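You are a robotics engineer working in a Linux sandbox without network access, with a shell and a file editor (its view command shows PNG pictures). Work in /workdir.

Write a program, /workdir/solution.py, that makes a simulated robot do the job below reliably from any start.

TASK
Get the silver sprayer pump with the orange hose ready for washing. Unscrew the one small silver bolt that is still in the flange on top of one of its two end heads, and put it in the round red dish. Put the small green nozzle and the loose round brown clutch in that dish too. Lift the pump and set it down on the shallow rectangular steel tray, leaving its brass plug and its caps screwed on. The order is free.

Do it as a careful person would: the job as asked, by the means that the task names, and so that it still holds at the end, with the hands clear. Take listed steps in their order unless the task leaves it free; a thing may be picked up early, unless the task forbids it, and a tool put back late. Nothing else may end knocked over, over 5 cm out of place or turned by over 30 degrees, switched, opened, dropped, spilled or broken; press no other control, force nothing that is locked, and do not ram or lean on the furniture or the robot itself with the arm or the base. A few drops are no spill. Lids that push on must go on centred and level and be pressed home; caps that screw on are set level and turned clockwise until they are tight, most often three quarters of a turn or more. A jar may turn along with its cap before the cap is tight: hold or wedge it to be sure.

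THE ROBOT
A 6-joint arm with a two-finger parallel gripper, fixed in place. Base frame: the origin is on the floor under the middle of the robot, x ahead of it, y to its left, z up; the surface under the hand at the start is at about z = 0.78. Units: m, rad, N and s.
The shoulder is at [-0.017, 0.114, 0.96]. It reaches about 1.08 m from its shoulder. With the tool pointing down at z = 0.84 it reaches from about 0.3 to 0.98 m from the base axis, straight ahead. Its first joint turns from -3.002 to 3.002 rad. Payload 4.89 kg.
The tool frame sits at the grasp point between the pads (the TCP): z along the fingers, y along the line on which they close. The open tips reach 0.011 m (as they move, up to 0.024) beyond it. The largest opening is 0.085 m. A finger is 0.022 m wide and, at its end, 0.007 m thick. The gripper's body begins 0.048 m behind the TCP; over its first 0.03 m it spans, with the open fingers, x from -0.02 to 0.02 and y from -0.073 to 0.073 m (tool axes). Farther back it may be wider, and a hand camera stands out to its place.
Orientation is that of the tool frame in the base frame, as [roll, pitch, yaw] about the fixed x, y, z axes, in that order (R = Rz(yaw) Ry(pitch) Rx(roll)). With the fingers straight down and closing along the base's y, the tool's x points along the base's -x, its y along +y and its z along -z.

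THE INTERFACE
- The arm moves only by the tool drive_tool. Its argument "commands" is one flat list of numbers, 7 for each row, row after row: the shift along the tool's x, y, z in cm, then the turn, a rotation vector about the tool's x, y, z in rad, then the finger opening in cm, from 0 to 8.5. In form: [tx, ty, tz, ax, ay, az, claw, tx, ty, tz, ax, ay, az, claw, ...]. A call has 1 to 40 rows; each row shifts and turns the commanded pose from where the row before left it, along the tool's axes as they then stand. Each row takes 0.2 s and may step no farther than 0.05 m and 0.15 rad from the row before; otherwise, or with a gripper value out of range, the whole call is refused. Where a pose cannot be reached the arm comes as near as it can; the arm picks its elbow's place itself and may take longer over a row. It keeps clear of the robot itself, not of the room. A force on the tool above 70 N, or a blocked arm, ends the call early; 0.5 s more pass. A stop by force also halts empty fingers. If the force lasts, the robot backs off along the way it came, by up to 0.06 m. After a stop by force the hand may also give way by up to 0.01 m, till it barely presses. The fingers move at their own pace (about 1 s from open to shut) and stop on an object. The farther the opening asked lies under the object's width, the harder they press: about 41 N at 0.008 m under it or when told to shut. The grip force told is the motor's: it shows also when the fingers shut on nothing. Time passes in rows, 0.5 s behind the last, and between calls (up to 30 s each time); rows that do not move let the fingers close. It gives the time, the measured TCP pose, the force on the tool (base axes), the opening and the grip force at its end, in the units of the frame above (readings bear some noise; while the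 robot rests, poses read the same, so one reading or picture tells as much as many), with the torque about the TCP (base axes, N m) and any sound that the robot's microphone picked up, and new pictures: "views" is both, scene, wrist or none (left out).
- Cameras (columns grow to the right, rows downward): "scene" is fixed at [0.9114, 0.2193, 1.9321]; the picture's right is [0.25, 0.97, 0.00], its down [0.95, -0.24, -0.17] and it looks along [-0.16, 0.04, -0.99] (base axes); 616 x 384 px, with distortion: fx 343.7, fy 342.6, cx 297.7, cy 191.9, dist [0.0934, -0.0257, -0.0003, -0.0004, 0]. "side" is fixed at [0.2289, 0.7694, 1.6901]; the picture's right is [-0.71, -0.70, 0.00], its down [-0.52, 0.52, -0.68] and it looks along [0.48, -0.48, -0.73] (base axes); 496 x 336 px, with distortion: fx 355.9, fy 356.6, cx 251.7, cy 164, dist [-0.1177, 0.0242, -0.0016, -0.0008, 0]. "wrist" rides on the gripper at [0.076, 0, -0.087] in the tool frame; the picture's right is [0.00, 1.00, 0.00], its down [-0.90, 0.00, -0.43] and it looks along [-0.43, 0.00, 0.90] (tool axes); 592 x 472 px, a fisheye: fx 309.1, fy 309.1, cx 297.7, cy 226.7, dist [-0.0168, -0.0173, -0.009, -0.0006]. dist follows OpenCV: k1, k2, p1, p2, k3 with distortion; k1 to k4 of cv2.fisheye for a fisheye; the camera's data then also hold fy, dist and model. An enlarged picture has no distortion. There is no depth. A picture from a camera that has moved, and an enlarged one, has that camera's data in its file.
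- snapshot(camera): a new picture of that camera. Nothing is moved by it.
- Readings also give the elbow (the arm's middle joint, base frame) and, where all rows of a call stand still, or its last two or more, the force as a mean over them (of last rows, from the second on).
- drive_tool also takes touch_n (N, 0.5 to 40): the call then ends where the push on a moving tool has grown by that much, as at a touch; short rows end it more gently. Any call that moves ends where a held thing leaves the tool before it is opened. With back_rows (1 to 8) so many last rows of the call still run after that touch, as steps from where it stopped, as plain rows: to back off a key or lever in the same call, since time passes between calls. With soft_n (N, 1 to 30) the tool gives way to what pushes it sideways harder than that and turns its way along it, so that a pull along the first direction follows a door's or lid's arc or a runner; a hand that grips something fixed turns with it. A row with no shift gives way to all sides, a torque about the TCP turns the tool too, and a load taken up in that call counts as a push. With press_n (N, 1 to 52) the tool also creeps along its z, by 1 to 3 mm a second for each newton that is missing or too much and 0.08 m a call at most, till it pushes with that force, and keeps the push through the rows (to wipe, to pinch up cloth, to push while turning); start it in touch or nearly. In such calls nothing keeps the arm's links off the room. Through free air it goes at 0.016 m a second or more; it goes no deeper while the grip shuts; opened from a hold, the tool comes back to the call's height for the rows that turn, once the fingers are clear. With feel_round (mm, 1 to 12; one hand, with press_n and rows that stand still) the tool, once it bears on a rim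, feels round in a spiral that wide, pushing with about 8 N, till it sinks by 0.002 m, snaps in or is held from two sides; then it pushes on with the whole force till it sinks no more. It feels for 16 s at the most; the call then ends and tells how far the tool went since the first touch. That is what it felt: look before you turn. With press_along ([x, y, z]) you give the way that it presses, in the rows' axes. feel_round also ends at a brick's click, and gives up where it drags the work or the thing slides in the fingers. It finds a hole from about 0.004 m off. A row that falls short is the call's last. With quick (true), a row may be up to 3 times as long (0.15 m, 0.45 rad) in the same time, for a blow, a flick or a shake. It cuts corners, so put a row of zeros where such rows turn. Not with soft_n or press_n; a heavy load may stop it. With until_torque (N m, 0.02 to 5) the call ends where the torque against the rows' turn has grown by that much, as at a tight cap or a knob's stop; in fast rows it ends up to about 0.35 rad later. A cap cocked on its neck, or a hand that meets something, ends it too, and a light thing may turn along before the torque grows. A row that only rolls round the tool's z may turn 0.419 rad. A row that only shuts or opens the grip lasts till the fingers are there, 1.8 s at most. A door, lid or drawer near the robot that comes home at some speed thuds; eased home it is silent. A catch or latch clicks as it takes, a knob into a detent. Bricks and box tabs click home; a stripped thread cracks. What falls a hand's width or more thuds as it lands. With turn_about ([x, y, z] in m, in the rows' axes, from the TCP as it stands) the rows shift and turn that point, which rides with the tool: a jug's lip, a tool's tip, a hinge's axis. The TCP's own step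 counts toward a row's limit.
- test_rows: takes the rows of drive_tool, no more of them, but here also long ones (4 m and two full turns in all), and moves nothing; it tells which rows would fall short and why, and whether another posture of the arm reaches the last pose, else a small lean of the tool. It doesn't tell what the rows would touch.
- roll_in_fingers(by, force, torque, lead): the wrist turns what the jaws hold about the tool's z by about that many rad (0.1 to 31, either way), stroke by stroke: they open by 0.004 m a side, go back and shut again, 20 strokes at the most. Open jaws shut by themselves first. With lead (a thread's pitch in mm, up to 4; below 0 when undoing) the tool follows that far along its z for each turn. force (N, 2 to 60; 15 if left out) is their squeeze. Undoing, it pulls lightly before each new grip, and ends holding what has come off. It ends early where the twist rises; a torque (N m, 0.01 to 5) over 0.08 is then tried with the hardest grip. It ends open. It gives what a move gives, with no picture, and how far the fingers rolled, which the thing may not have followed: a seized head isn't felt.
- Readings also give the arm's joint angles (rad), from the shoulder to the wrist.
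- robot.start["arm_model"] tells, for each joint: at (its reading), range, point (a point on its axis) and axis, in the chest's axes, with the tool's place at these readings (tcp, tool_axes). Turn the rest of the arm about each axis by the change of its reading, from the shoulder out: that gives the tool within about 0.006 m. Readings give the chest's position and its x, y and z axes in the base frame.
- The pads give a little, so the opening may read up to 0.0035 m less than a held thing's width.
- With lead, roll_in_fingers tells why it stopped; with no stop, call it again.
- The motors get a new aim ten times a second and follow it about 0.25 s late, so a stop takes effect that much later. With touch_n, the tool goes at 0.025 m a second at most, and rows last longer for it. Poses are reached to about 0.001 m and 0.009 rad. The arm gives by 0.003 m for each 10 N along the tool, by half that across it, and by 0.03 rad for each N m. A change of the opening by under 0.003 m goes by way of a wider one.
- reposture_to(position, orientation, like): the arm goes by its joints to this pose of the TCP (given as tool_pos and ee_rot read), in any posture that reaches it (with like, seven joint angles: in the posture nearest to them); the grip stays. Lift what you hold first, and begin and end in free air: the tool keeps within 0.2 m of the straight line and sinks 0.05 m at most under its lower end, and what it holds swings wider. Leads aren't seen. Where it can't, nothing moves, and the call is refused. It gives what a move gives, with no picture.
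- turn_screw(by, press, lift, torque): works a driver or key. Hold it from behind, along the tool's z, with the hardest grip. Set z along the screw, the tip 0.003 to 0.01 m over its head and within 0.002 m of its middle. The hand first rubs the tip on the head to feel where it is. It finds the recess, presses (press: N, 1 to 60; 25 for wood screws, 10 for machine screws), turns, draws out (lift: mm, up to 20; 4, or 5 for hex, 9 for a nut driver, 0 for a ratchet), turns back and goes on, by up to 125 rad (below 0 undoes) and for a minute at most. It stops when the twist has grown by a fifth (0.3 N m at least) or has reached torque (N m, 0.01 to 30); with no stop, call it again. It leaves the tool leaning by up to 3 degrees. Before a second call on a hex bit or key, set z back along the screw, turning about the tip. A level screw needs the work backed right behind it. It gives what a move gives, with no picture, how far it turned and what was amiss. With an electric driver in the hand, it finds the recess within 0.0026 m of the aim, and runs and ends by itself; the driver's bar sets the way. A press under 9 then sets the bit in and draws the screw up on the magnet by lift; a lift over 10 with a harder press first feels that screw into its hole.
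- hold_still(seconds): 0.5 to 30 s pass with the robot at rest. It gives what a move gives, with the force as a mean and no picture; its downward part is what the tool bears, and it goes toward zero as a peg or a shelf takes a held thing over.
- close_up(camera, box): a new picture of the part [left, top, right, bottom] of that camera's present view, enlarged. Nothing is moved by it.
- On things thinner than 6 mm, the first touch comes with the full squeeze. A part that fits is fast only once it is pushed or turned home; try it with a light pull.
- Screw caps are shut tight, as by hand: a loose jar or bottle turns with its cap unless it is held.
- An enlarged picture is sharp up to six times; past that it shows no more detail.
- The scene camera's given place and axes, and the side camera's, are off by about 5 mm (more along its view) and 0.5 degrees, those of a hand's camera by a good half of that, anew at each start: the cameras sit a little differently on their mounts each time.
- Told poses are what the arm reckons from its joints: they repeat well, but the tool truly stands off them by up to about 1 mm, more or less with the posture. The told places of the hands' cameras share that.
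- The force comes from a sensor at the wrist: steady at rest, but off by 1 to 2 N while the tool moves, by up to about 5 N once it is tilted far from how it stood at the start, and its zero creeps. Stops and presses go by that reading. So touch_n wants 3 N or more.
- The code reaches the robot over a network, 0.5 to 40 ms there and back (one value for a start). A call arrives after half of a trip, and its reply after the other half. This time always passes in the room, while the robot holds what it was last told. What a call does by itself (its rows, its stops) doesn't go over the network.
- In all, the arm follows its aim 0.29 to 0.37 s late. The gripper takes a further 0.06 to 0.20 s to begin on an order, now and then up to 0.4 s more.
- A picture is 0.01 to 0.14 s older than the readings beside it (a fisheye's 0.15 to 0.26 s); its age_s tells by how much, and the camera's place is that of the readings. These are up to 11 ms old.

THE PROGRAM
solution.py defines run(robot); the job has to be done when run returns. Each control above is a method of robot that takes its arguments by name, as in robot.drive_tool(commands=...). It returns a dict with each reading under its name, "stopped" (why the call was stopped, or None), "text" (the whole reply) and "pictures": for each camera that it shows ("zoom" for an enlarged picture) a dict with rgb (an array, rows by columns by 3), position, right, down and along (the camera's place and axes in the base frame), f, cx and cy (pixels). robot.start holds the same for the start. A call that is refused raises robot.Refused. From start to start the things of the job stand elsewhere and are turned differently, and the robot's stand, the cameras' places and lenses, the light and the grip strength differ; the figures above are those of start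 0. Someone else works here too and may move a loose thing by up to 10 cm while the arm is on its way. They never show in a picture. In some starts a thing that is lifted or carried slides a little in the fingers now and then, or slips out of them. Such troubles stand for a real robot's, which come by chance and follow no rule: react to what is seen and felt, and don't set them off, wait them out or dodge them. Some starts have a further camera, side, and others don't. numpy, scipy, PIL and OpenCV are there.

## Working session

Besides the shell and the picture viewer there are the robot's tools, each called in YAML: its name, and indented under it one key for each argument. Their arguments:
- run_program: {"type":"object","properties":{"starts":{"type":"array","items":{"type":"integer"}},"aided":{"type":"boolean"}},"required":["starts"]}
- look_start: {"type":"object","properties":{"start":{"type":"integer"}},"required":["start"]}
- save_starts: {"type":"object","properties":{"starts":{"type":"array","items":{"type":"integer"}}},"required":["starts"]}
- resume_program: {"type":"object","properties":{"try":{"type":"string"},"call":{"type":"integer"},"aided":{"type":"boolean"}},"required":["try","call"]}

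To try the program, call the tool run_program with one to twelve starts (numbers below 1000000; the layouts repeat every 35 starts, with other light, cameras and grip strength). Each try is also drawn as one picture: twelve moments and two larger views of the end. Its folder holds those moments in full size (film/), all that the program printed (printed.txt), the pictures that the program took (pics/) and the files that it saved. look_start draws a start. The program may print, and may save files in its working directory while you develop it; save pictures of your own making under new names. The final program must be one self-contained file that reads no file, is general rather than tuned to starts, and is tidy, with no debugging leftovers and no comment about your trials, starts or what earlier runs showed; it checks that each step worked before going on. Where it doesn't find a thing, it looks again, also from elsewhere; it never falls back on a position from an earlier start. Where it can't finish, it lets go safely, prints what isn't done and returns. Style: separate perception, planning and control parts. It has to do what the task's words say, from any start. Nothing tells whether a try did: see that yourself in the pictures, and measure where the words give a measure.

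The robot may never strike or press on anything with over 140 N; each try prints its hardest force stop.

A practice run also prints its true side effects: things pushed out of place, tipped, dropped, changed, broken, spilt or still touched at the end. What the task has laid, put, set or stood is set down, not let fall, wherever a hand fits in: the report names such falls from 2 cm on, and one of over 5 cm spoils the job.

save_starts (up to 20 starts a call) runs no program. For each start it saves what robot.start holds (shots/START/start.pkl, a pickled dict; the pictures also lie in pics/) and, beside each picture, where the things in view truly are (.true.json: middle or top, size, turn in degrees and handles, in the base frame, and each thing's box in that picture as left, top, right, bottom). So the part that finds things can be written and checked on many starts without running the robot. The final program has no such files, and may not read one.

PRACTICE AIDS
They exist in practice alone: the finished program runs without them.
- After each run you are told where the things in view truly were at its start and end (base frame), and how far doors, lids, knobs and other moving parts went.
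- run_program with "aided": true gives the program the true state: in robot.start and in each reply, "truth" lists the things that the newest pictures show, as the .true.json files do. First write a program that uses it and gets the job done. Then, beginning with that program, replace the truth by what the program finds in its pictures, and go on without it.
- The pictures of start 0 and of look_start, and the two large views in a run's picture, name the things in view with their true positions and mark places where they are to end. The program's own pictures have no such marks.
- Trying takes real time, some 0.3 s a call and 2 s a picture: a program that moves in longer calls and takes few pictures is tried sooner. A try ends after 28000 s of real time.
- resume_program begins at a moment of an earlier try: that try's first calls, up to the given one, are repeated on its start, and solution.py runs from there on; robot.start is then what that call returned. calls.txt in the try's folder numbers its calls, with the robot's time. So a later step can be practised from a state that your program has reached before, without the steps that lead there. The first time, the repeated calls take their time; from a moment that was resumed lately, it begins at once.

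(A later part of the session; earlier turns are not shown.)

run_program:
  starts: [1,28,20,13]

```text
start 1: the program ran to its end; ended at 528 s after 237 calls; force stops 0; side effects: none; picture: runs/031_start1/film.png
truly, at the start (base frame, m): red tank lid middle [1.081, 0.044, 0.794], turned 96.0 degrees; sprayer pump middle [0.769, 0.475, 0.825], turned -82.0 degrees; steel parts tray middle [0.45, 0.23, 0.791], turned -90.0 degrees; loose clutch middle [0.646, 0.321, 0.785], turned -90.0 degrees; clutch rotor middle [0.425, 0.675, 0.84], turned to -0.0 degrees (shut 0.0, open 360.0); primer bulb middle [0.395, 0.738, 0.873], slid to -0.0 (shut 0.0, open 0.006); stripped engine middle [0.451, 0.697, 0.844], turned -90.0 degrees; choke lever middle [0.437, 0.771, 0.893], turned to 0.0 degrees (shut 0.0, open 60.0); short T-spanner middle [0.544, 0.51, 0.786], turned 18.0 degrees
truly, at the end (base frame, m): red tank lid middle [1.081, 0.044, 0.794], turned 96.0 degrees; right head's rear bolt hole middle [0.569, 0.288, 0.85], turned 0.0 degrees; sprayer pump middle [0.447, 0.23, 0.827], turned 0.0 degrees; steel parts tray middle [0.45, 0.23, 0.791], turned -90.0 degrees; loose clutch middle [1.053, 0.06, 0.793], turned -167.0 degrees; drain plug middle [0.448, 0.284, 0.866], turned 0.0 degrees; grease cup middle [0.353, 0.223, 0.836], turned 180.0 degrees; oil cap middle [0.448, 0.318, 0.829], turned 0.0 degrees; clutch drum middle [0.447, 0.153, 0.829], turned to 0.3 degrees (shut 0.0, open 360.0); grease cup middle [0.541, 0.223, 0.835], turned 180.0 degrees; short T-spanner middle [0.544, 0.51, 0.786], turned 18.0 degrees; small screwdriver middle [0.595, 0.049, 0.786], turned 162.0 degrees; 10 mm spanner middle [0.729, 0.333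, 0.783], turned -92.0 degrees; blue rag middle [0.72, 0.067, 0.793]; 4.5 mm T-handle hex key middle [0.666, -0.032, 0.785], turned -80.0 degrees; long T-spanner middle [0.702, -0.014, 0.796], turned 16.0 degrees
truly, parts that move: clutch rotor turns from 0 (shut) to 360 (open) degrees: -0 at the start, -0 to -0 on the way, -0 at the end; primer bulb slides from 0 (shut) to 6 (open) mm: -0 at the start, -0 to -0 on the way, -0 at the end; choke lever turns from 0 (shut) to 60 (open) degrees: 0 at the start, 0 to 0 on the way, -0 at the end; clutch drum turns from 0 (shut) to 360 (open) degrees: 0 at the start, 0 to 0.3 on the way, 0.3 at the end; starter handle slides from 0 (shut) to 450 (open) mm: -0 at the start, -0 to -0 on the way, -0 at the end

start 28: the program ran to its end; ended at 2422 s after 1333 calls; force stops 0; side effects: spanner tipped; spanner was pushed out of place; picture: runs/031_start28/film.png
truly, at the start (base frame, m): green nozzle middle [0.644, 0.31, 0.784], turned -158.0 degrees; red tank lid middle [0.856, 0.164, 0.794], turned 1.0 degrees; sprayer pump middle [0.77, 0.425, 0.825], turned -82.0 degrees; steel parts tray middle [0.45, 0.18, 0.791], turned -90.0 degrees; loose clutch middle [0.646, 0.27, 0.785], turned -90.0 degrees; small screwdriver middle [0.595, -0.001, 0.786], turned 162.0 degrees; blue rag middle [0.72, 0.017, 0.793]; 4.5 mm T-handle hex key middle [0.666, -0.082, 0.785], turned -80.0 degrees; long T-spanner middle [0.702, -0.064, 0.796], turned 16.0 degrees; 3 mm T-handle hex key middle [0.714, -0.098, 0.787], turned -117.0 degrees; 10 mm spanner middle [0.729, 0.282, 0.783], turned -92.0 degrees; stubby screw middle [0.808, 0.167, 0.789], turned -149.0 degrees; head bolt middle [0.817, 0.146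, 0.789], turned -16.0 degrees; 4 mm T-handle hex key middle [0.794, -0.059, 0.785], turned -86.0 degrees; grease cup middle [0.775, 0.331, 0.833], turned 98.0 degrees; steel pin middle [0.8, -0.016, 0.789], turned -172.0 degrees
truly, at the end (base frame, m): green nozzle middle [0.905, 0.168, 0.788], turned -177.0 degrees; red tank lid middle [0.856, 0.164, 0.794], turned 1.0 degrees; sprayer pump middle [0.447, 0.181, 0.827], turned 1.0 degrees; steel parts tray middle [0.449, 0.18, 0.791], turned -90.0 degrees; loose clutch middle [0.854, 0.166, 0.797], turned -130.0 degrees; head bolt middle [0.567, 0.24, 0.859], turned 39.0 degrees; 10 mm spanner middle [0.728, 0.283, 0.782], turned -92.0 degrees; 14 mm hexagon screw middle [0.83, 0.194, 0.788], turned 44.0 degrees; stubby screw middle [0.808, 0.166, 0.789], turned -149.0 degrees; 20 mm hexagon screw middle [0.841, 0.198, 0.788], turned -105.0 degrees; long socket screw middle [0.825, 0.17, 0.788], turned -121.0 degrees; plunger seal middle [0.854, 0.211, 0.787], turned 1.0 degrees; head bolt middle [0.817, 0.146, 0.789], turned -16.0 degrees; head bolt middle [0.83, 0.134, 0.789], turned 42.0 degrees; grease cup middle [0.541, 0.175, 0.835], turned -179.0 degrees; long socket screw middle [0.887, 0.183, 0.788], turned -80.0 degrees
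truly, parts that move: clutch drum turns from 0 (shut) to 360 (open) degrees: 0 at the start, 0 to 0.3 on the way, 0.3 at the end; clutch rotor turns from 0 (shut) to 360 (open) degrees: 0 at the start, 0 to 0 on the way, -0 at the end; primer bulb slides from 0 (shut) to 6 (open) mm: -0 at the start, -0 to -0 on the way, -0 at the end; starter handle slides from 0 (shut) to 450 (open) mm: -0 at the start, -0 to -0 on the way, -0 at the end; choke lever turns from 0 (shut) to 60 (open) degrees: 0 at the start, 0 to 0 on the way, 0 at the end; clutch rotor turns from 0 (shut) to 360 (open) degrees: 0 at the start, 0 to 0 on the way, 0 at the end; clutch rotor turns from 0 (shut) to 360 (open) degrees: -0 at the start, -0 to -0 on the way, -0 at the end; choke lever turns from 0 (shut) to 60 (open) degrees: 0 at the start, 0 to 0 on the way, 0 at the end
While trying to put the clutch in the dish: the fingers have missed the clutch.
While trying to unscrew the bolt and put it in the dish: what the fingers held has slipped out.
While trying to unscrew the bolt and put it in the dish: what the fingers held has slipped out.
While trying to unscrew the bolt and put it in the dish: what the fingers held has slipped out.
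While trying to unscrew the bolt and put it in the dish: what the fingers held has slipped out.
While trying to put the spanner back: the 10 mm spanner is nowhere to be seen.
While trying to put the spanner back: the 10 mm spanner is nowhere to be seen.
While trying to put the spanner back: the 10 mm spanner is nowhere to be seen.
While trying to put the spanner back: the 10 mm spanner is nowhere to be seen.
While trying to unscrew the bolt and put it in the dish: the spanner has not turned the bolt.
While trying to unscrew the bolt and put it in the dish: what the fingers held has slipped out.
While trying to unscrew the bolt and put it in the dish: what the fingers held has slipped out.
While trying to unscrew the bolt and put it in the dish: the spanner has not turned the bolt.
Not done: unscrew the bolt and put it in the dish.

start 20: the program ran to its end; ended at 677 s after 311 calls; force stops 0; side effects: none; picture: runs/031_start20/film.png
truly, at the start (base frame, m): green nozzle middle [0.644, 0.36, 0.784], turned -158.0 degrees; red tank lid middle [1.049, -0.021, 0.794], turned 0.0 degrees; sprayer pump middle [0.769, 0.475, 0.825], turned -82.0 degrees; steel parts tray middle [0.45, 0.23, 0.791], turned -90.0 degrees; loose clutch middle [0.646, 0.321, 0.785], turned -90.0 degrees; green screwdriver middle [0.755, -0.314, 0.941], turned -58.0 degrees; cleaning brush middle [0.806, -0.294, 0.94], turned 122.0 degrees; 19 mm plug spanner middle [0.834, -0.258, 0.945], turned -59.0 degrees; tool tray middle [0.831, -0.285, 0.942], turned -58.0 degrees; yellow screwdriver middle [0.888, -0.24, 0.943], turned -59.0 degrees; long T-spanner middle [0.702, -0.014, 0.796], turned 16.0 degrees; 24 mm spanner middle [0.48, -0.372, 0.787],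 turned -88.0 degrees; 12 mm spanner middle [0.868, -0.252, 0.938], turned -58.0 degrees; teal screwdriver middle [0.906, -0.227, 0.943], turned -57.0 degrees; 4.5 mm T-handle hex key middle [0.666, -0.032, 0.785], turned -80.0 degrees; small screwdriver middle [0.595, 0.049, 0.786], turned 162.0 degrees
truly, at the end (base frame, m): green nozzle middle [1.039, 0.062, 0.784], turned -166.0 degrees; red tank lid middle [1.049, -0.021, 0.794], turned 0.0 degrees; sprayer pump middle [0.447, 0.233, 0.826], turned 0.0 degrees; steel parts tray middle [0.45, 0.23, 0.791], turned -90.0 degrees; loose clutch middle [1.021, -0.016, 0.796], turned -151.0 degrees; teal screwdriver middle [0.906, -0.227, 0.943], turned -57.0 degrees; stubby screw middle [0.998, -0.022, 0.789], turned -141.0 degrees; head bolt middle [1.01, -0.037, 0.789], turned 0.0 degrees; long socket screw middle [1.014, -0.016, 0.788], turned -119.0 degrees; 14 mm hexagon screw middle [1.021, 0.013, 0.788], turned 48.0 degrees; head bolt middle [1.022, -0.051, 0.789], turned 42.0 degrees; 20 mm hexagon screw middle [1.035, 0.013, 0.788], turned -108.0 degrees; yellow screwdriver middle [0.888, -0.24, 0.943], turned -59.0 degrees; thick rusty nut middle [1.052, -0.022, 0.787], turned 2.0 degrees; valve seat middle [1.06, -0.037, 0.789], turned 0.0 degrees; M6 nut middle [1.041, -0.056, 0.787], turned 10.0 degrees
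truly, parts that move: clutch drum turns from 0 (shut) to 360 (open) degrees: 0 at the start, -1.2 to 0 on the way, -1.2 at the end; clutch rotor turns from 0 (shut) to 360 (open) degrees: 0 at the start, 0 to 0 on the way, 0 at the end; primer bulb slides from 0 (shut) to 6 (open) mm: -0 at the start, -0 to -0 on the way, -0 at the end; choke lever turns from 0 (shut) to 60 (open) degrees: 0 at the start, 0 to 0 on the way, 0 at the end; starter handle slides from 0 (shut) to 450 (open) mm: -0 at the start, -0 to -0 on the way, -0 at the end
While trying to put the nozzle in the dish: what the fingers held has slipped out.
While trying to put the nozzle in the dish: the hand cannot get at the nozzle.
While trying to put the nozzle in the dish: the hand cannot get at the nozzle.
While trying to put the nozzle in the dish: the hand cannot get at the nozzle.
While trying to set the pump in the tray: what the fingers held has slipped out.
While trying to set the pump in the tray: what the fingers held has slipped out.

start 13: the program ran to its end; ended at 632 s after 297 calls; force stops 0; side effects: none; picture: runs/031_start13/film.png
truly, at the start (base frame, m): green nozzle middle [0.644, 0.31, 0.784], turned -158.0 degrees; red tank lid middle [0.993, -0.018, 0.794], turned 167.0 degrees; sprayer pump middle [0.77, 0.425, 0.825], turned -82.0 degrees; steel parts tray middle [0.45, 0.18, 0.791], turned -90.0 degrees; loose clutch middle [0.646, 0.27, 0.785], turned -90.0 degrees; short T-spanner middle [0.544, 0.46, 0.786], turned 18.0 degrees; stripped engine middle [0.451, 0.647, 0.844], turned -90.0 degrees; clutch rotor middle [0.425, 0.625, 0.84], turned to -0.0 degrees (shut 0.0, open 360.0); clutch drum middle [0.693, 0.414, 0.825],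 turned to 0.0 degrees (shut 0.0, open 360.0); clutch rotor middle [0.661, 0.585, 0.846], turned to 0.0 degrees (shut 0.0, open 360.0); primer bulb middle [0.395, 0.687, 0.873], slid to -0.0 (shut 0.0, open 0.006); black-hooded engine middle [0.679, 0.636, 0.87], turned -90.0 degrees; choke lever middle [0.437, 0.721, 0.893], turned to 0.0 degrees (shut 0.0, open 60.0); grease cup middle [0.749, 0.517, 0.833], turned 98.0 degrees; grease cup middle [0.775, 0.331, 0.833], turned 98.0 degrees; valve cover middle [0.693, 0.543, 0.787], turned -70.0 degrees
truly, at the end (base frame, m): green nozzle middle [0.945, -0.017, 0.788], turned 159.0 degrees; red tank lid middle [0.993, -0.018, 0.794], turned 167.0 degrees; right head's rear bolt hole middle [0.569, 0.238, 0.851], turned 0.0 degrees; sprayer pump middle [0.447, 0.182, 0.826], turned 0.0 degrees; steel parts tray middle [0.45, 0.18, 0.791], turned -90.0 degrees; loose clutch middle [0.993, -0.021, 0.796], turned -129.0 degrees; drain plug middle [0.448, 0.235, 0.866], turned 0.0 degrees; grease cup middle [0.353, 0.175, 0.834], turned 180.0 degrees; oil cap middle [0.448, 0.269, 0.83], turned 0.0 degrees; clutch drum middle [0.447, 0.105, 0.826], turned to -0.0 degrees (shut 0.0, open 360.0); grease cup middle [0.541, 0.174, 0.834], turned 180.0 degrees; short T-spanner middle [0.544, 0.46, 0.786], turned 18.0 degrees; small screwdriver middle [0.595, -0.001, 0.786], turned 162.0 degrees; 10 mm spanner middle [0.739, 0.282, 0.783], turned -102.0 degrees; blue rag middle [0.72, 0.017, 0.793]; 4.5 mm T-handle hex key middle [0.666, -0.082, 0.785], turned -80.0 degrees
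truly, parts that move: clutch rotor turns from 0 (shut) to 360 (open) degrees: -0 at the start, -0 to -0 on the way, -0 at the end; clutch drum turns from 0 (shut) to 360 (open) degrees: 0 at the start, 0 to 0 on the way, -0 at the end; clutch rotor turns from 0 (shut) to 360 (open) degrees: 0 at the start, 0 to 0 on the way, 0 at the end; primer bulb slides from 0 (shut) to 6 (open) mm: -0 at the start, -0 to -0 on the way, -0 at the end; choke lever turns from 0 (shut) to 60 (open) degrees: 0 at the start, 0 to 0 on the way, 0 at the end; clutch rotor turns from 0 (shut) to 360 (open) degrees: 0 at the start, 0 to 0 on the way, 0 at the end; starter handle slides from 0 (shut) to 450 (open) mm: -0 at the start, -0 to -0 on the way, -0 at the end
While trying to put the clutch in the dish: the fingers have missed the clutch.
```

```bash
cd /workdir; grep -n "take_bolt_out" runs/031_start28/log.txt | head -3; awk '/> take_bolt_out/{c++} c==1' runs/031_start28/log.txt | cut -c1-200 | head -130
```

```text
170: 143.2   > take_bolt_out  P(805.0 430.2 780.0 a7.9 s0.58) P(842.2 313.1 780.0 a7.9 s0.36) P(855.6 164.0 780.0 a0.0 s0.77)
254: 263.5   ! take_bolt_out Slipped('what the fingers held has slipped out')
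292: 288.2   > take_bolt_out  P(805.0 430.2 780.0 a8.9 s0.57) P(844.2 313.7 780.0 a8.9 s0.28) P(855.6 163.8 780.0 a0.0 s0.79)
 143.2   > take_bolt_out  P(805.0 430.2 780.0 a7.9 s0.58) P(842.2 313.1 780.0 a7.9 s0.36) P(855.6 164.0 780.0 a0.0 s0.77)
 143.2    > touch_bolt  P(842.2 313.1 780.0 a7.9 s0.36)
 143.2     . #104 rows 22  -> [848.1 313.9 898.9] F[ 0.5 -0.6  0.4] Mz -0.01 w0.0 
 148.4     . #105 rows 21 touch -> [848.  313.9 885.5] F[ 0.1 -0.2  1.3] Mz 0.00 w0.0 stopped in row 21: the force on the tool changed by as much as was asked; the commanded po
 153.0     . #106 rows 3  -> [848.2 314.2 897.9] F[0.4 0.1 0.1] Mz -0.01 w0.0 
 154.2    touch_bolt -> 0.8855 
 154.2    > loosen_by_hand  P(842.2 313.1 780.0 a7.9 s0.36) 0.8855
 154.2     . #107 rows 22  -> [842.7 312.8 929.9] F[1.  0.  0.4] Mz -0.01 w50.4 
 159.3     locate V49 bolt head P(842.2 313.1 780.0 a7.9 s0.36) 0.002 3.142 -> P(842.9 312.8 780.0 a9.2 s0.54) 
 159.3     > straddle  P(842.2 313.1 780.0 a7.9 s0.36) -0.5007 0.8855
 159.3      . #110 rows 17  -> [845.6 311.7 893.6] F[ 0.6 -0.6  0.6] Mz -0.01 w16.4 
 163.4      . #111 rows 15 touch -> [845.5 311.8 880.7] F[ 0.5 -0.1  1.1] Mz 0.01 w16.4 
 167.0      . #112 rows 1  -> [845.5 311.8 880.9] F[ 0.4 -0.4  1. ] Mz 0.01 w16.4 
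 167.9     straddle -> 0.8809 
 167.9     . #113 rows 9 turn_ -> [845.3 313.8 880.9] F[-0.5 -0.2  0.2] Mz -0.03 w11.1 
 170.7     . #114 rows 3  -> [845.3 313.8 880.9] F[ 0.7 -0.8  0.3] Mz -0.01 w16.0 
 172.2     . #115 rows 25  -> [842.4 313.2 930.3] F[0.3 0.  0.4] Mz 0.00 w50.0 
 177.8     locate V51 bolt head P(842.2 313.1 780.0 a7.9 s0.36) 0.002 3.142 -> P(842.8 312.7 780.0 a9.2 s0.55) 
 177.8    loosen_by_hand -> False 
 177.8    > loosen_with_spanner  P(805.0 430.2 780.0 a7.9 s0.58) P(842.2 313.1 780.0 a7.9 s0.36) 0.8855
 177.8     locate V53 bolt head P(842.2 313.1 780.0 a7.9 s0.36) 0.002 3.142 -> P(842.7 312.7 780.0 a9.2 s0.53) 
 177.8     > lift_spanner 
 177.8      > find  10 mm spanner
 177.8       candidates V 10 mm spanner -> [] 
 177.8       . #121 rows 18  -> [ 600.1  300.2 1120.4] F[ 0.6 -0.2  0. ] Mz -0.03 w50.0 
 182.2       candidates V54 10 mm spanner -> [P(725.3 216.5 780.0 a-91.5 s0.69) P(848.4 295.3 780.0 a165.7 s0.50)] (3.4s)
 182.2       . #123 rows 8  -> [ 740.8  263.  1000. ] F[1.  0.7 0.6] Mz 0.01 w50.0 
 187.9       locate V55 10 mm spanner P(725.3 216.5 780.0 a-91.5 s0.69) 0.13 -> P(726.5 217.0 780.0 a-92.1 s0.79) 
 187.9       locate V56 10 mm spanner P(726.5 217.0 780.0 a-92.1 s0.79) 0.008 0.3 -> P(726.8 217.8 780.0 a-92.0 s0.86) 
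 187.9      find -> [V55 P(726.8 217.8 780.0 a-92.0 s0.86)] 
 187.9      > take  10 mm spanner V55 P(726.8 217.8 780.0 a-92.0 s0.86)
 187.9       plan_grasp 10 mm spanner P(726.8 217.8 780.0 a-92.0 s0.86) V55 arr -> T(728.5 265.7 804.4 y88.0 l0.0) 
 187.9       . #126 rows 17  -> [727.9 265.3 864.7] F[0.7 0.3 0.3] Mz 0.00 w23.9 
 194.7       locate V58 10 mm spanner P(726.8 217.8 780.0 a-92.0 s0.86) 0.008 0.3 -> P(726.4 217.0 780.0 a-92.3 s0.75) 
 194.7       . #129 rows 1  -> [728.2 265.6 863.9] F[ 1.3 -0.2  0.4] Mz 0.00 w23.9 
 196.4       . #130 rows 11 touch -> [728.5 265.2 810.9] F[0.8 0.6 1.1] Mz -0.01 w23.9 
 199.3       . #131 rows 9 touch -> [728.8 265.2 804.2] F[0.7 0.  1.4] Mz 0.00 w23.9 stopped in row 8: the force on the tool changed by as much as was asked; the commanded pos
 201.4       . #132 rows 2  -> [727.9 264.8 805.1] F[0.7 0.2 0.7] Mz 0.00 w23.9 
 202.4       . #133 rows 3  -> [727.9 264.8 805. ] F[0.9 0.5 0.5] Mz 0.00 w8.4 
 204.3      take -> P(726.4 217.0 780.0 a-92.3 s0.75) 
 204.3      . #134 rows 4  -> [728.  264.8 808.7] F[ 0.5  0.5 -0.4] Mz -0.03 w8.4 
 205.7      . #135 rows 12  -> [724.8 204.5 908.8] F[ 0.4 -0.1 -0.3] Mz -0.02 w8.4 
 208.7      > spanner_in_hand  P(726.4 217.0 780.0 a-92.3 s0.75) T(728.3 264.9 805.0 y87.7 l0.0)
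 208.7       locate V59 10 mm spanner P(723.0 156.5 883.8 a-92.2 s0.75) 0.012 0.3 -> P(723.3 156.5 883.8 a-102.0 s0.37) 
 208.7      spanner_in_hand -> [P(723.3 156.5 883.8 a-102.0 s0.37) T(724.8 204.5 908.8 y87.8 l0.0)] 
 208.7     lift_spanner -> [P(723.3 156.5 883.8 a-102.0 s0.37) T(724.8 204.5 908.8 y87.8 l0.0)] 
 208.7     > pull_spanner  P(723.3 156.5 883.8 a-102.0 s0.37) T(724.8 204.5 908.8 y87.8 l0.0) [842.2 313.1 882.1] 1.732
 208.7      . #137 rows 30  -> [860.7 247.6 881.5] F[1.2 0.3 0.8] Mz 0.01 w8.4 
 216.4      . #138 rows 2  -> [861.8 248.  882.7] F[0.4 0.4 0.3] Mz -0.01 w8.4 
 217.5      . #139 rows 2  -> [861.4 247.7 881.7] F[0.9 0.2 0.5] Mz 0.00 w8.4 
 218.5      . #140 rows 5 press,press -> [860.1 252.7 881.4] F[ 0.6  0.  -0.7] Mz 0.00 w8.4 
 220.1      . #141 rows 5 press,press -> [861.1 256.1 881.9] F[ 1.9 -3.   0.4] Mz -0.03 w8.4 
 221.8      . #142 rows 5 press,press -> [859.7 255.2 882.8] F[ 5.3 -3.5 -1.1] Mz -0.19 w8.4 
 223.4      . #143 rows 5 press,press -> [860.4 255.3 882.1] F[ 2.4 -2.1 -0.1] Mz -0.04 w8.4 
 225.0      . #144 rows 5 press,press -> [859.8 255.3 882.3] F[ 5.  -3.3 -0.8] Mz -0.16 w8.4 
 226.7      . #145 rows 5 press,press -> [861.3 255.9 882.5] F[ 1.5 -2.4  0. ] Mz -0.04 w8.4 
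 228.3      . #146 rows 5 press,press -> [860.2 255.6 881.6] F[ 4.2 -2.5  0.8] Mz -0.13 w8.4 
 229.9      . #147 rows 5 press,press -> [860.  255.4 881.6] F[ 3.2 -2.9 -0.2] Mz -0.07 w8.4 
 231.6      . #148 rows 5 press,press -> [859.4 255.1 882.2] F[ 3.3 -3.1 -0.9] Mz -0.14 w8.4 
 233.2      . #149 rows 5 press,press -> [861.1 255.8 882. ] F[ 1.7 -2.1 -0.5] Mz -0.04 w8.4 
 234.8      . #150 rows 18  -> [861.2 256.2 882. ] F[ 2.2 -1.5 -0.1] Mz -0.06 w8.4 
 239.1      . #151 rows 7  -> [864.  232.5 882. ] F[ 0.8  0.4 -0.2] Mz -0.01 w8.4 
 241.1     > spanner_in_hand  P(723.3 156.5 883.8 a-102.0 s0.37) T(724.8 204.5 908.8 y87.8 l0.0)
 241.1      locate V60 10 mm spanner P(848.0 277.8 857.0 a-260.8 s0.37) 0.012 0.3 -> P(847.7 277.2 857.0 a-251.4 s0.55) 
 241.1     spanner_in_hand -> [P(847.7 277.2 857.0 a-251.4 s0.55) T(864.0 232.5 882.0 y-71.0 l-0.2)] 
 241.1     locate V62 bolt head P(842.2 313.1 780.0 a7.9 s0.36) 0.002 3.142 -> P(842.1 313.1 780.0 a7.9 s0.51) 
 241.1     > pull_spanner  P(847.7 277.2 857.0 a-251.4 s0.55) T(864.0 232.5 882.0 y-71.0 l-0.2) [842.2 313.1 882.1] 1.709
 241.1      . #155 rows 8  -> [852.9 246.9 882.5] F[0.8 0.5 0. ] Mz -0.01 w8.4 
 244.2      . #156 rows 2  -> [851.7 246.5 882.6] F[ 0.8  0.3 -0.5] Mz 0.02 w8.4 
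 245.2      . #157 rows 2  -> [852.8 246.  881.7] F[ 0.9  0.2 -0.2] Mz -0.01 w8.4 
 246.3      . #158 rows 5 press,press -> [852.4 250.9 881.5] F[ 0.3 -0.5 -0.1] Mz -0.02 w8.4 
 247.9      . #159 rows 5 press,press -> [851.2 255.5 882.5] F[ 1.2 -0.5  0.1] Mz -0.01 w8.4 
 249.5      . #160 rows 5 press,press -> [850.4 259.4 881.8] F[1.1 0.1 0.2] Mz -0.07 w8.4 
 251.2      . #161 rows 5 press,press -> [850.8 264.  881.8] F[-1.9 -2.   0.7] Mz 0.12 w8.4 
 252.8      . #162 rows 18  -> [880.8 281.1 882.1] F[1.8 2.  0.7] Mz -0.10 w8.4 
 257.0      . #163 rows 7  -> [899.  263.7 882.5] F[ 0.3  0.3 -0.3] Mz 0.00 w8.4 
 259.1     > spanner_in_hand  P(847.7 277.2 857.0 a-251.4 s0.55) T(864.0 232.5 882.0 y-71.0 l-0.2)
 259.1      locate V63 10 mm spanner P(862.8 294.5 857.5 a-221.8 s0.55) 0.012 0.3 -> P(862.8 294.9 857.5 a-221.9 s0.62) 
 259.1     spanner_in_hand -> [P(862.8 294.9 857.5 a-221.9 s0.62) T(899.0 263.7 882.5 y-41.4 l0.1)] 
 259.1     locate V65 bolt head P(842.2 313.1 780.0 a7.9 s0.36) 0.002 3.142 -> P(843.5 313.8 780.0 a-14.8 s0.39) 
 259.1     > lay_spanner_back  P(862.8 294.9 857.5 a-221.9 s0.62) T(899.0 263.7 882.5 y-41.4 l0.1)
 259.1      . #167 rows 31  -> [796.4 228.  909.3] F[ 0.5 -0.3  0. ] Mz -0.02 w0.0 stopped in row 17: the held thing left the tool; the commanded pose is now the measured on
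 263.5     ! lay_spanner_back Slipped('what the fingers held has slipped out')
 263.5    ! loosen_with_spanner Slipped('what the fingers held has slipped out')
 263.5   ! take_bolt_out Slipped('what the fingers held has slipped out')
 263.5  ! fetch Slipped('what the fingers held has slipped out')
 263.5 ! put_in_dish Slipped('what the fingers held has slipped out')
 263.5 > let_go 
 263.5  > release 
 263.5   . #168 rows 3  -> [796.5 228.2 910. ] F[0.6 0.1 0.5] Mz -0.01 w8.0 
 264.8   . #169 rows 6  -> [796.4 228.2 939.9] F[1.1 0.5 0.4] Mz -0.03 w8.0 
 266.6  . #170 rows 2  -> [ 796.4  227.7 1000.8] F[ 0.6 -0.1 -0.4] Mz -0.02 w8.0 
 267.6 > put_in_dish  bolt
 267.6  > find  dish
 267.6   . #171 rows 6  -> [872.2 167.5 999.8] F[0.5 0.5 0.6] Mz -0.02 w8.0 
 269.5   locate V66 dish P(855.6 164.0 780.0 a0.0 s0.77) 0.13 -> P(855.6 163.0 780.0 a0.0 s0.74) 
 269.5   locate V67 dish P(855.6 163.0 780.0 a0.0 s0.74) 0.008 0.3 -> P(855.6 163.8 780.0 a0.0 s0.79) 
 269.5  find -> [V66 P(855.6 163.8 780.0 a0.0 s0.79)] 
 269.5  > fetch  bolt P(855.6 163.8 780.0 a0.0 s0.79)
 269.5   > study_flanges 
 269.5    > find  pump
 269.5     . #174 rows 10  -> [ 779.8  437.7 1000.4] F[ 1.2 -0.7  0.5] Mz -0.03 w8.0 
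 272.3     locate V68 pump P(805.0 430.2 780.0 a7.9 s0.58) 0.13 -> P(805.7 429.5 780.0 a8.8 s0.59) 
 272.3     locate V69 pump P(805.7 429.5 780.0 a8.8 s0.59) 0.008 0.3 -> P(805.7 430.2 780.0 a8.8 s0.57) 
 272.3    find -> [V68 P(805.7 430.2 780.0 a8.8 s0.57)] 
 272.3    . #177 rows 6  -> [ 828.3  433.2 1001.1] F[ 0.2 -0.1  0.8] Mz 0.00 w8.0 
 275.7    locate V71 port P(824.2 310.5 780.0 a0.0 s0.00) 0.01 -> P(823.6 310.6 780.0 a0.0 s0.74) 
 275.7    locate V72 port P(787.2 549.8 780.0 a0.0 s0.00) 0.01 -> P(786.5 550.2 780.0 a0.0 s0.60) 
 275.7    locate V71 bolt head P(844.0 313.8 780.0 a0.0 s0.00) 0.004 -> P(844.4 314.1 780.0 a-14.8 s0.47) 
 275.7    locate V71 empty hole P(844.0 313.8 780.0 a0.0 s0.00) 0.002 -> P(844.9 312.9 780.0 a0.0 s0.19) 
 275.7    locate V71 bolt head P(803.1 307.4 780.0 a0.0 s0.00) 0.004 -> P(799.4 311.5 780.0 a1.1 s0.22) 
 275.7    locate V71 empty hole P(803.1 307.4 780.0 a0.0 s0.00) 0.002 -> P(802.6 307.7 780.0 a0.0 s0.85) 
 275.7    locate V72 bolt head P(807.0 553.3 780.0 a0.0 s0.00) 0.004 -> P(806.9 552.7 780.0 a-20.1 s0.20) 
 275.7    locate V72 empty hole P(807.0 553.3 780.0 a0.0 s0.00) 0.002 -> P(807.2 553.0 780.0 a0.0 s0.73) 
 275.7    locate V72 bolt head P(766.0 547.0 780.0 a0.0 s0.00) 0.004 -> P(770.7 549.3 780.0 a-6.4 s0.24) 
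 275.7    locate V72 empty hole P(766.0 547.0 780.0 a0.0 s0.00) 0.002 -> P(765.7 546.5 780.0 a0.0 s0.70) 
 275.7    . #181 rows 19  -> [824.3 310.6 940.6] F[ 0.6 -0.1  0.6] Mz -0.01 w85.3 
 280.4    locate V74 port P(824.2 310.5 780.0 a0.0 s0.00) 0.01 -> P(823.8 310.6 780.0 a0.0 s0.65) 
 280.4    . #184 rows 35  -> [823.7 310.7 940.7] F[1.5 0.1 1.2] Mz 0.00 w85.3 
 288.2    locate V76 port P(824.2 310.5 780.0 a0.0 s0.00) 0.01 -> P(823.7 310.4 780.0 a0.0 s0.68) 
 288.2    fit_mount [[arr V71 P(823.6 310.6 780.0 a0.0 s0.74) [   0.  -121.1    0. ]] [arr V72 P(786.5 550.2 780.0 a0.0 s0.60) [  0.  121.1   0. ]] [arr V74 P(823.8 310.6 780.0 a0.0 s0.65) [   0.  -12
 288.2   study_flanges -> [P(805.0 430.2 780.0 a8.9 s0.57) P(844.2 313.7 780.0 a8.9 s0.28)] 
```

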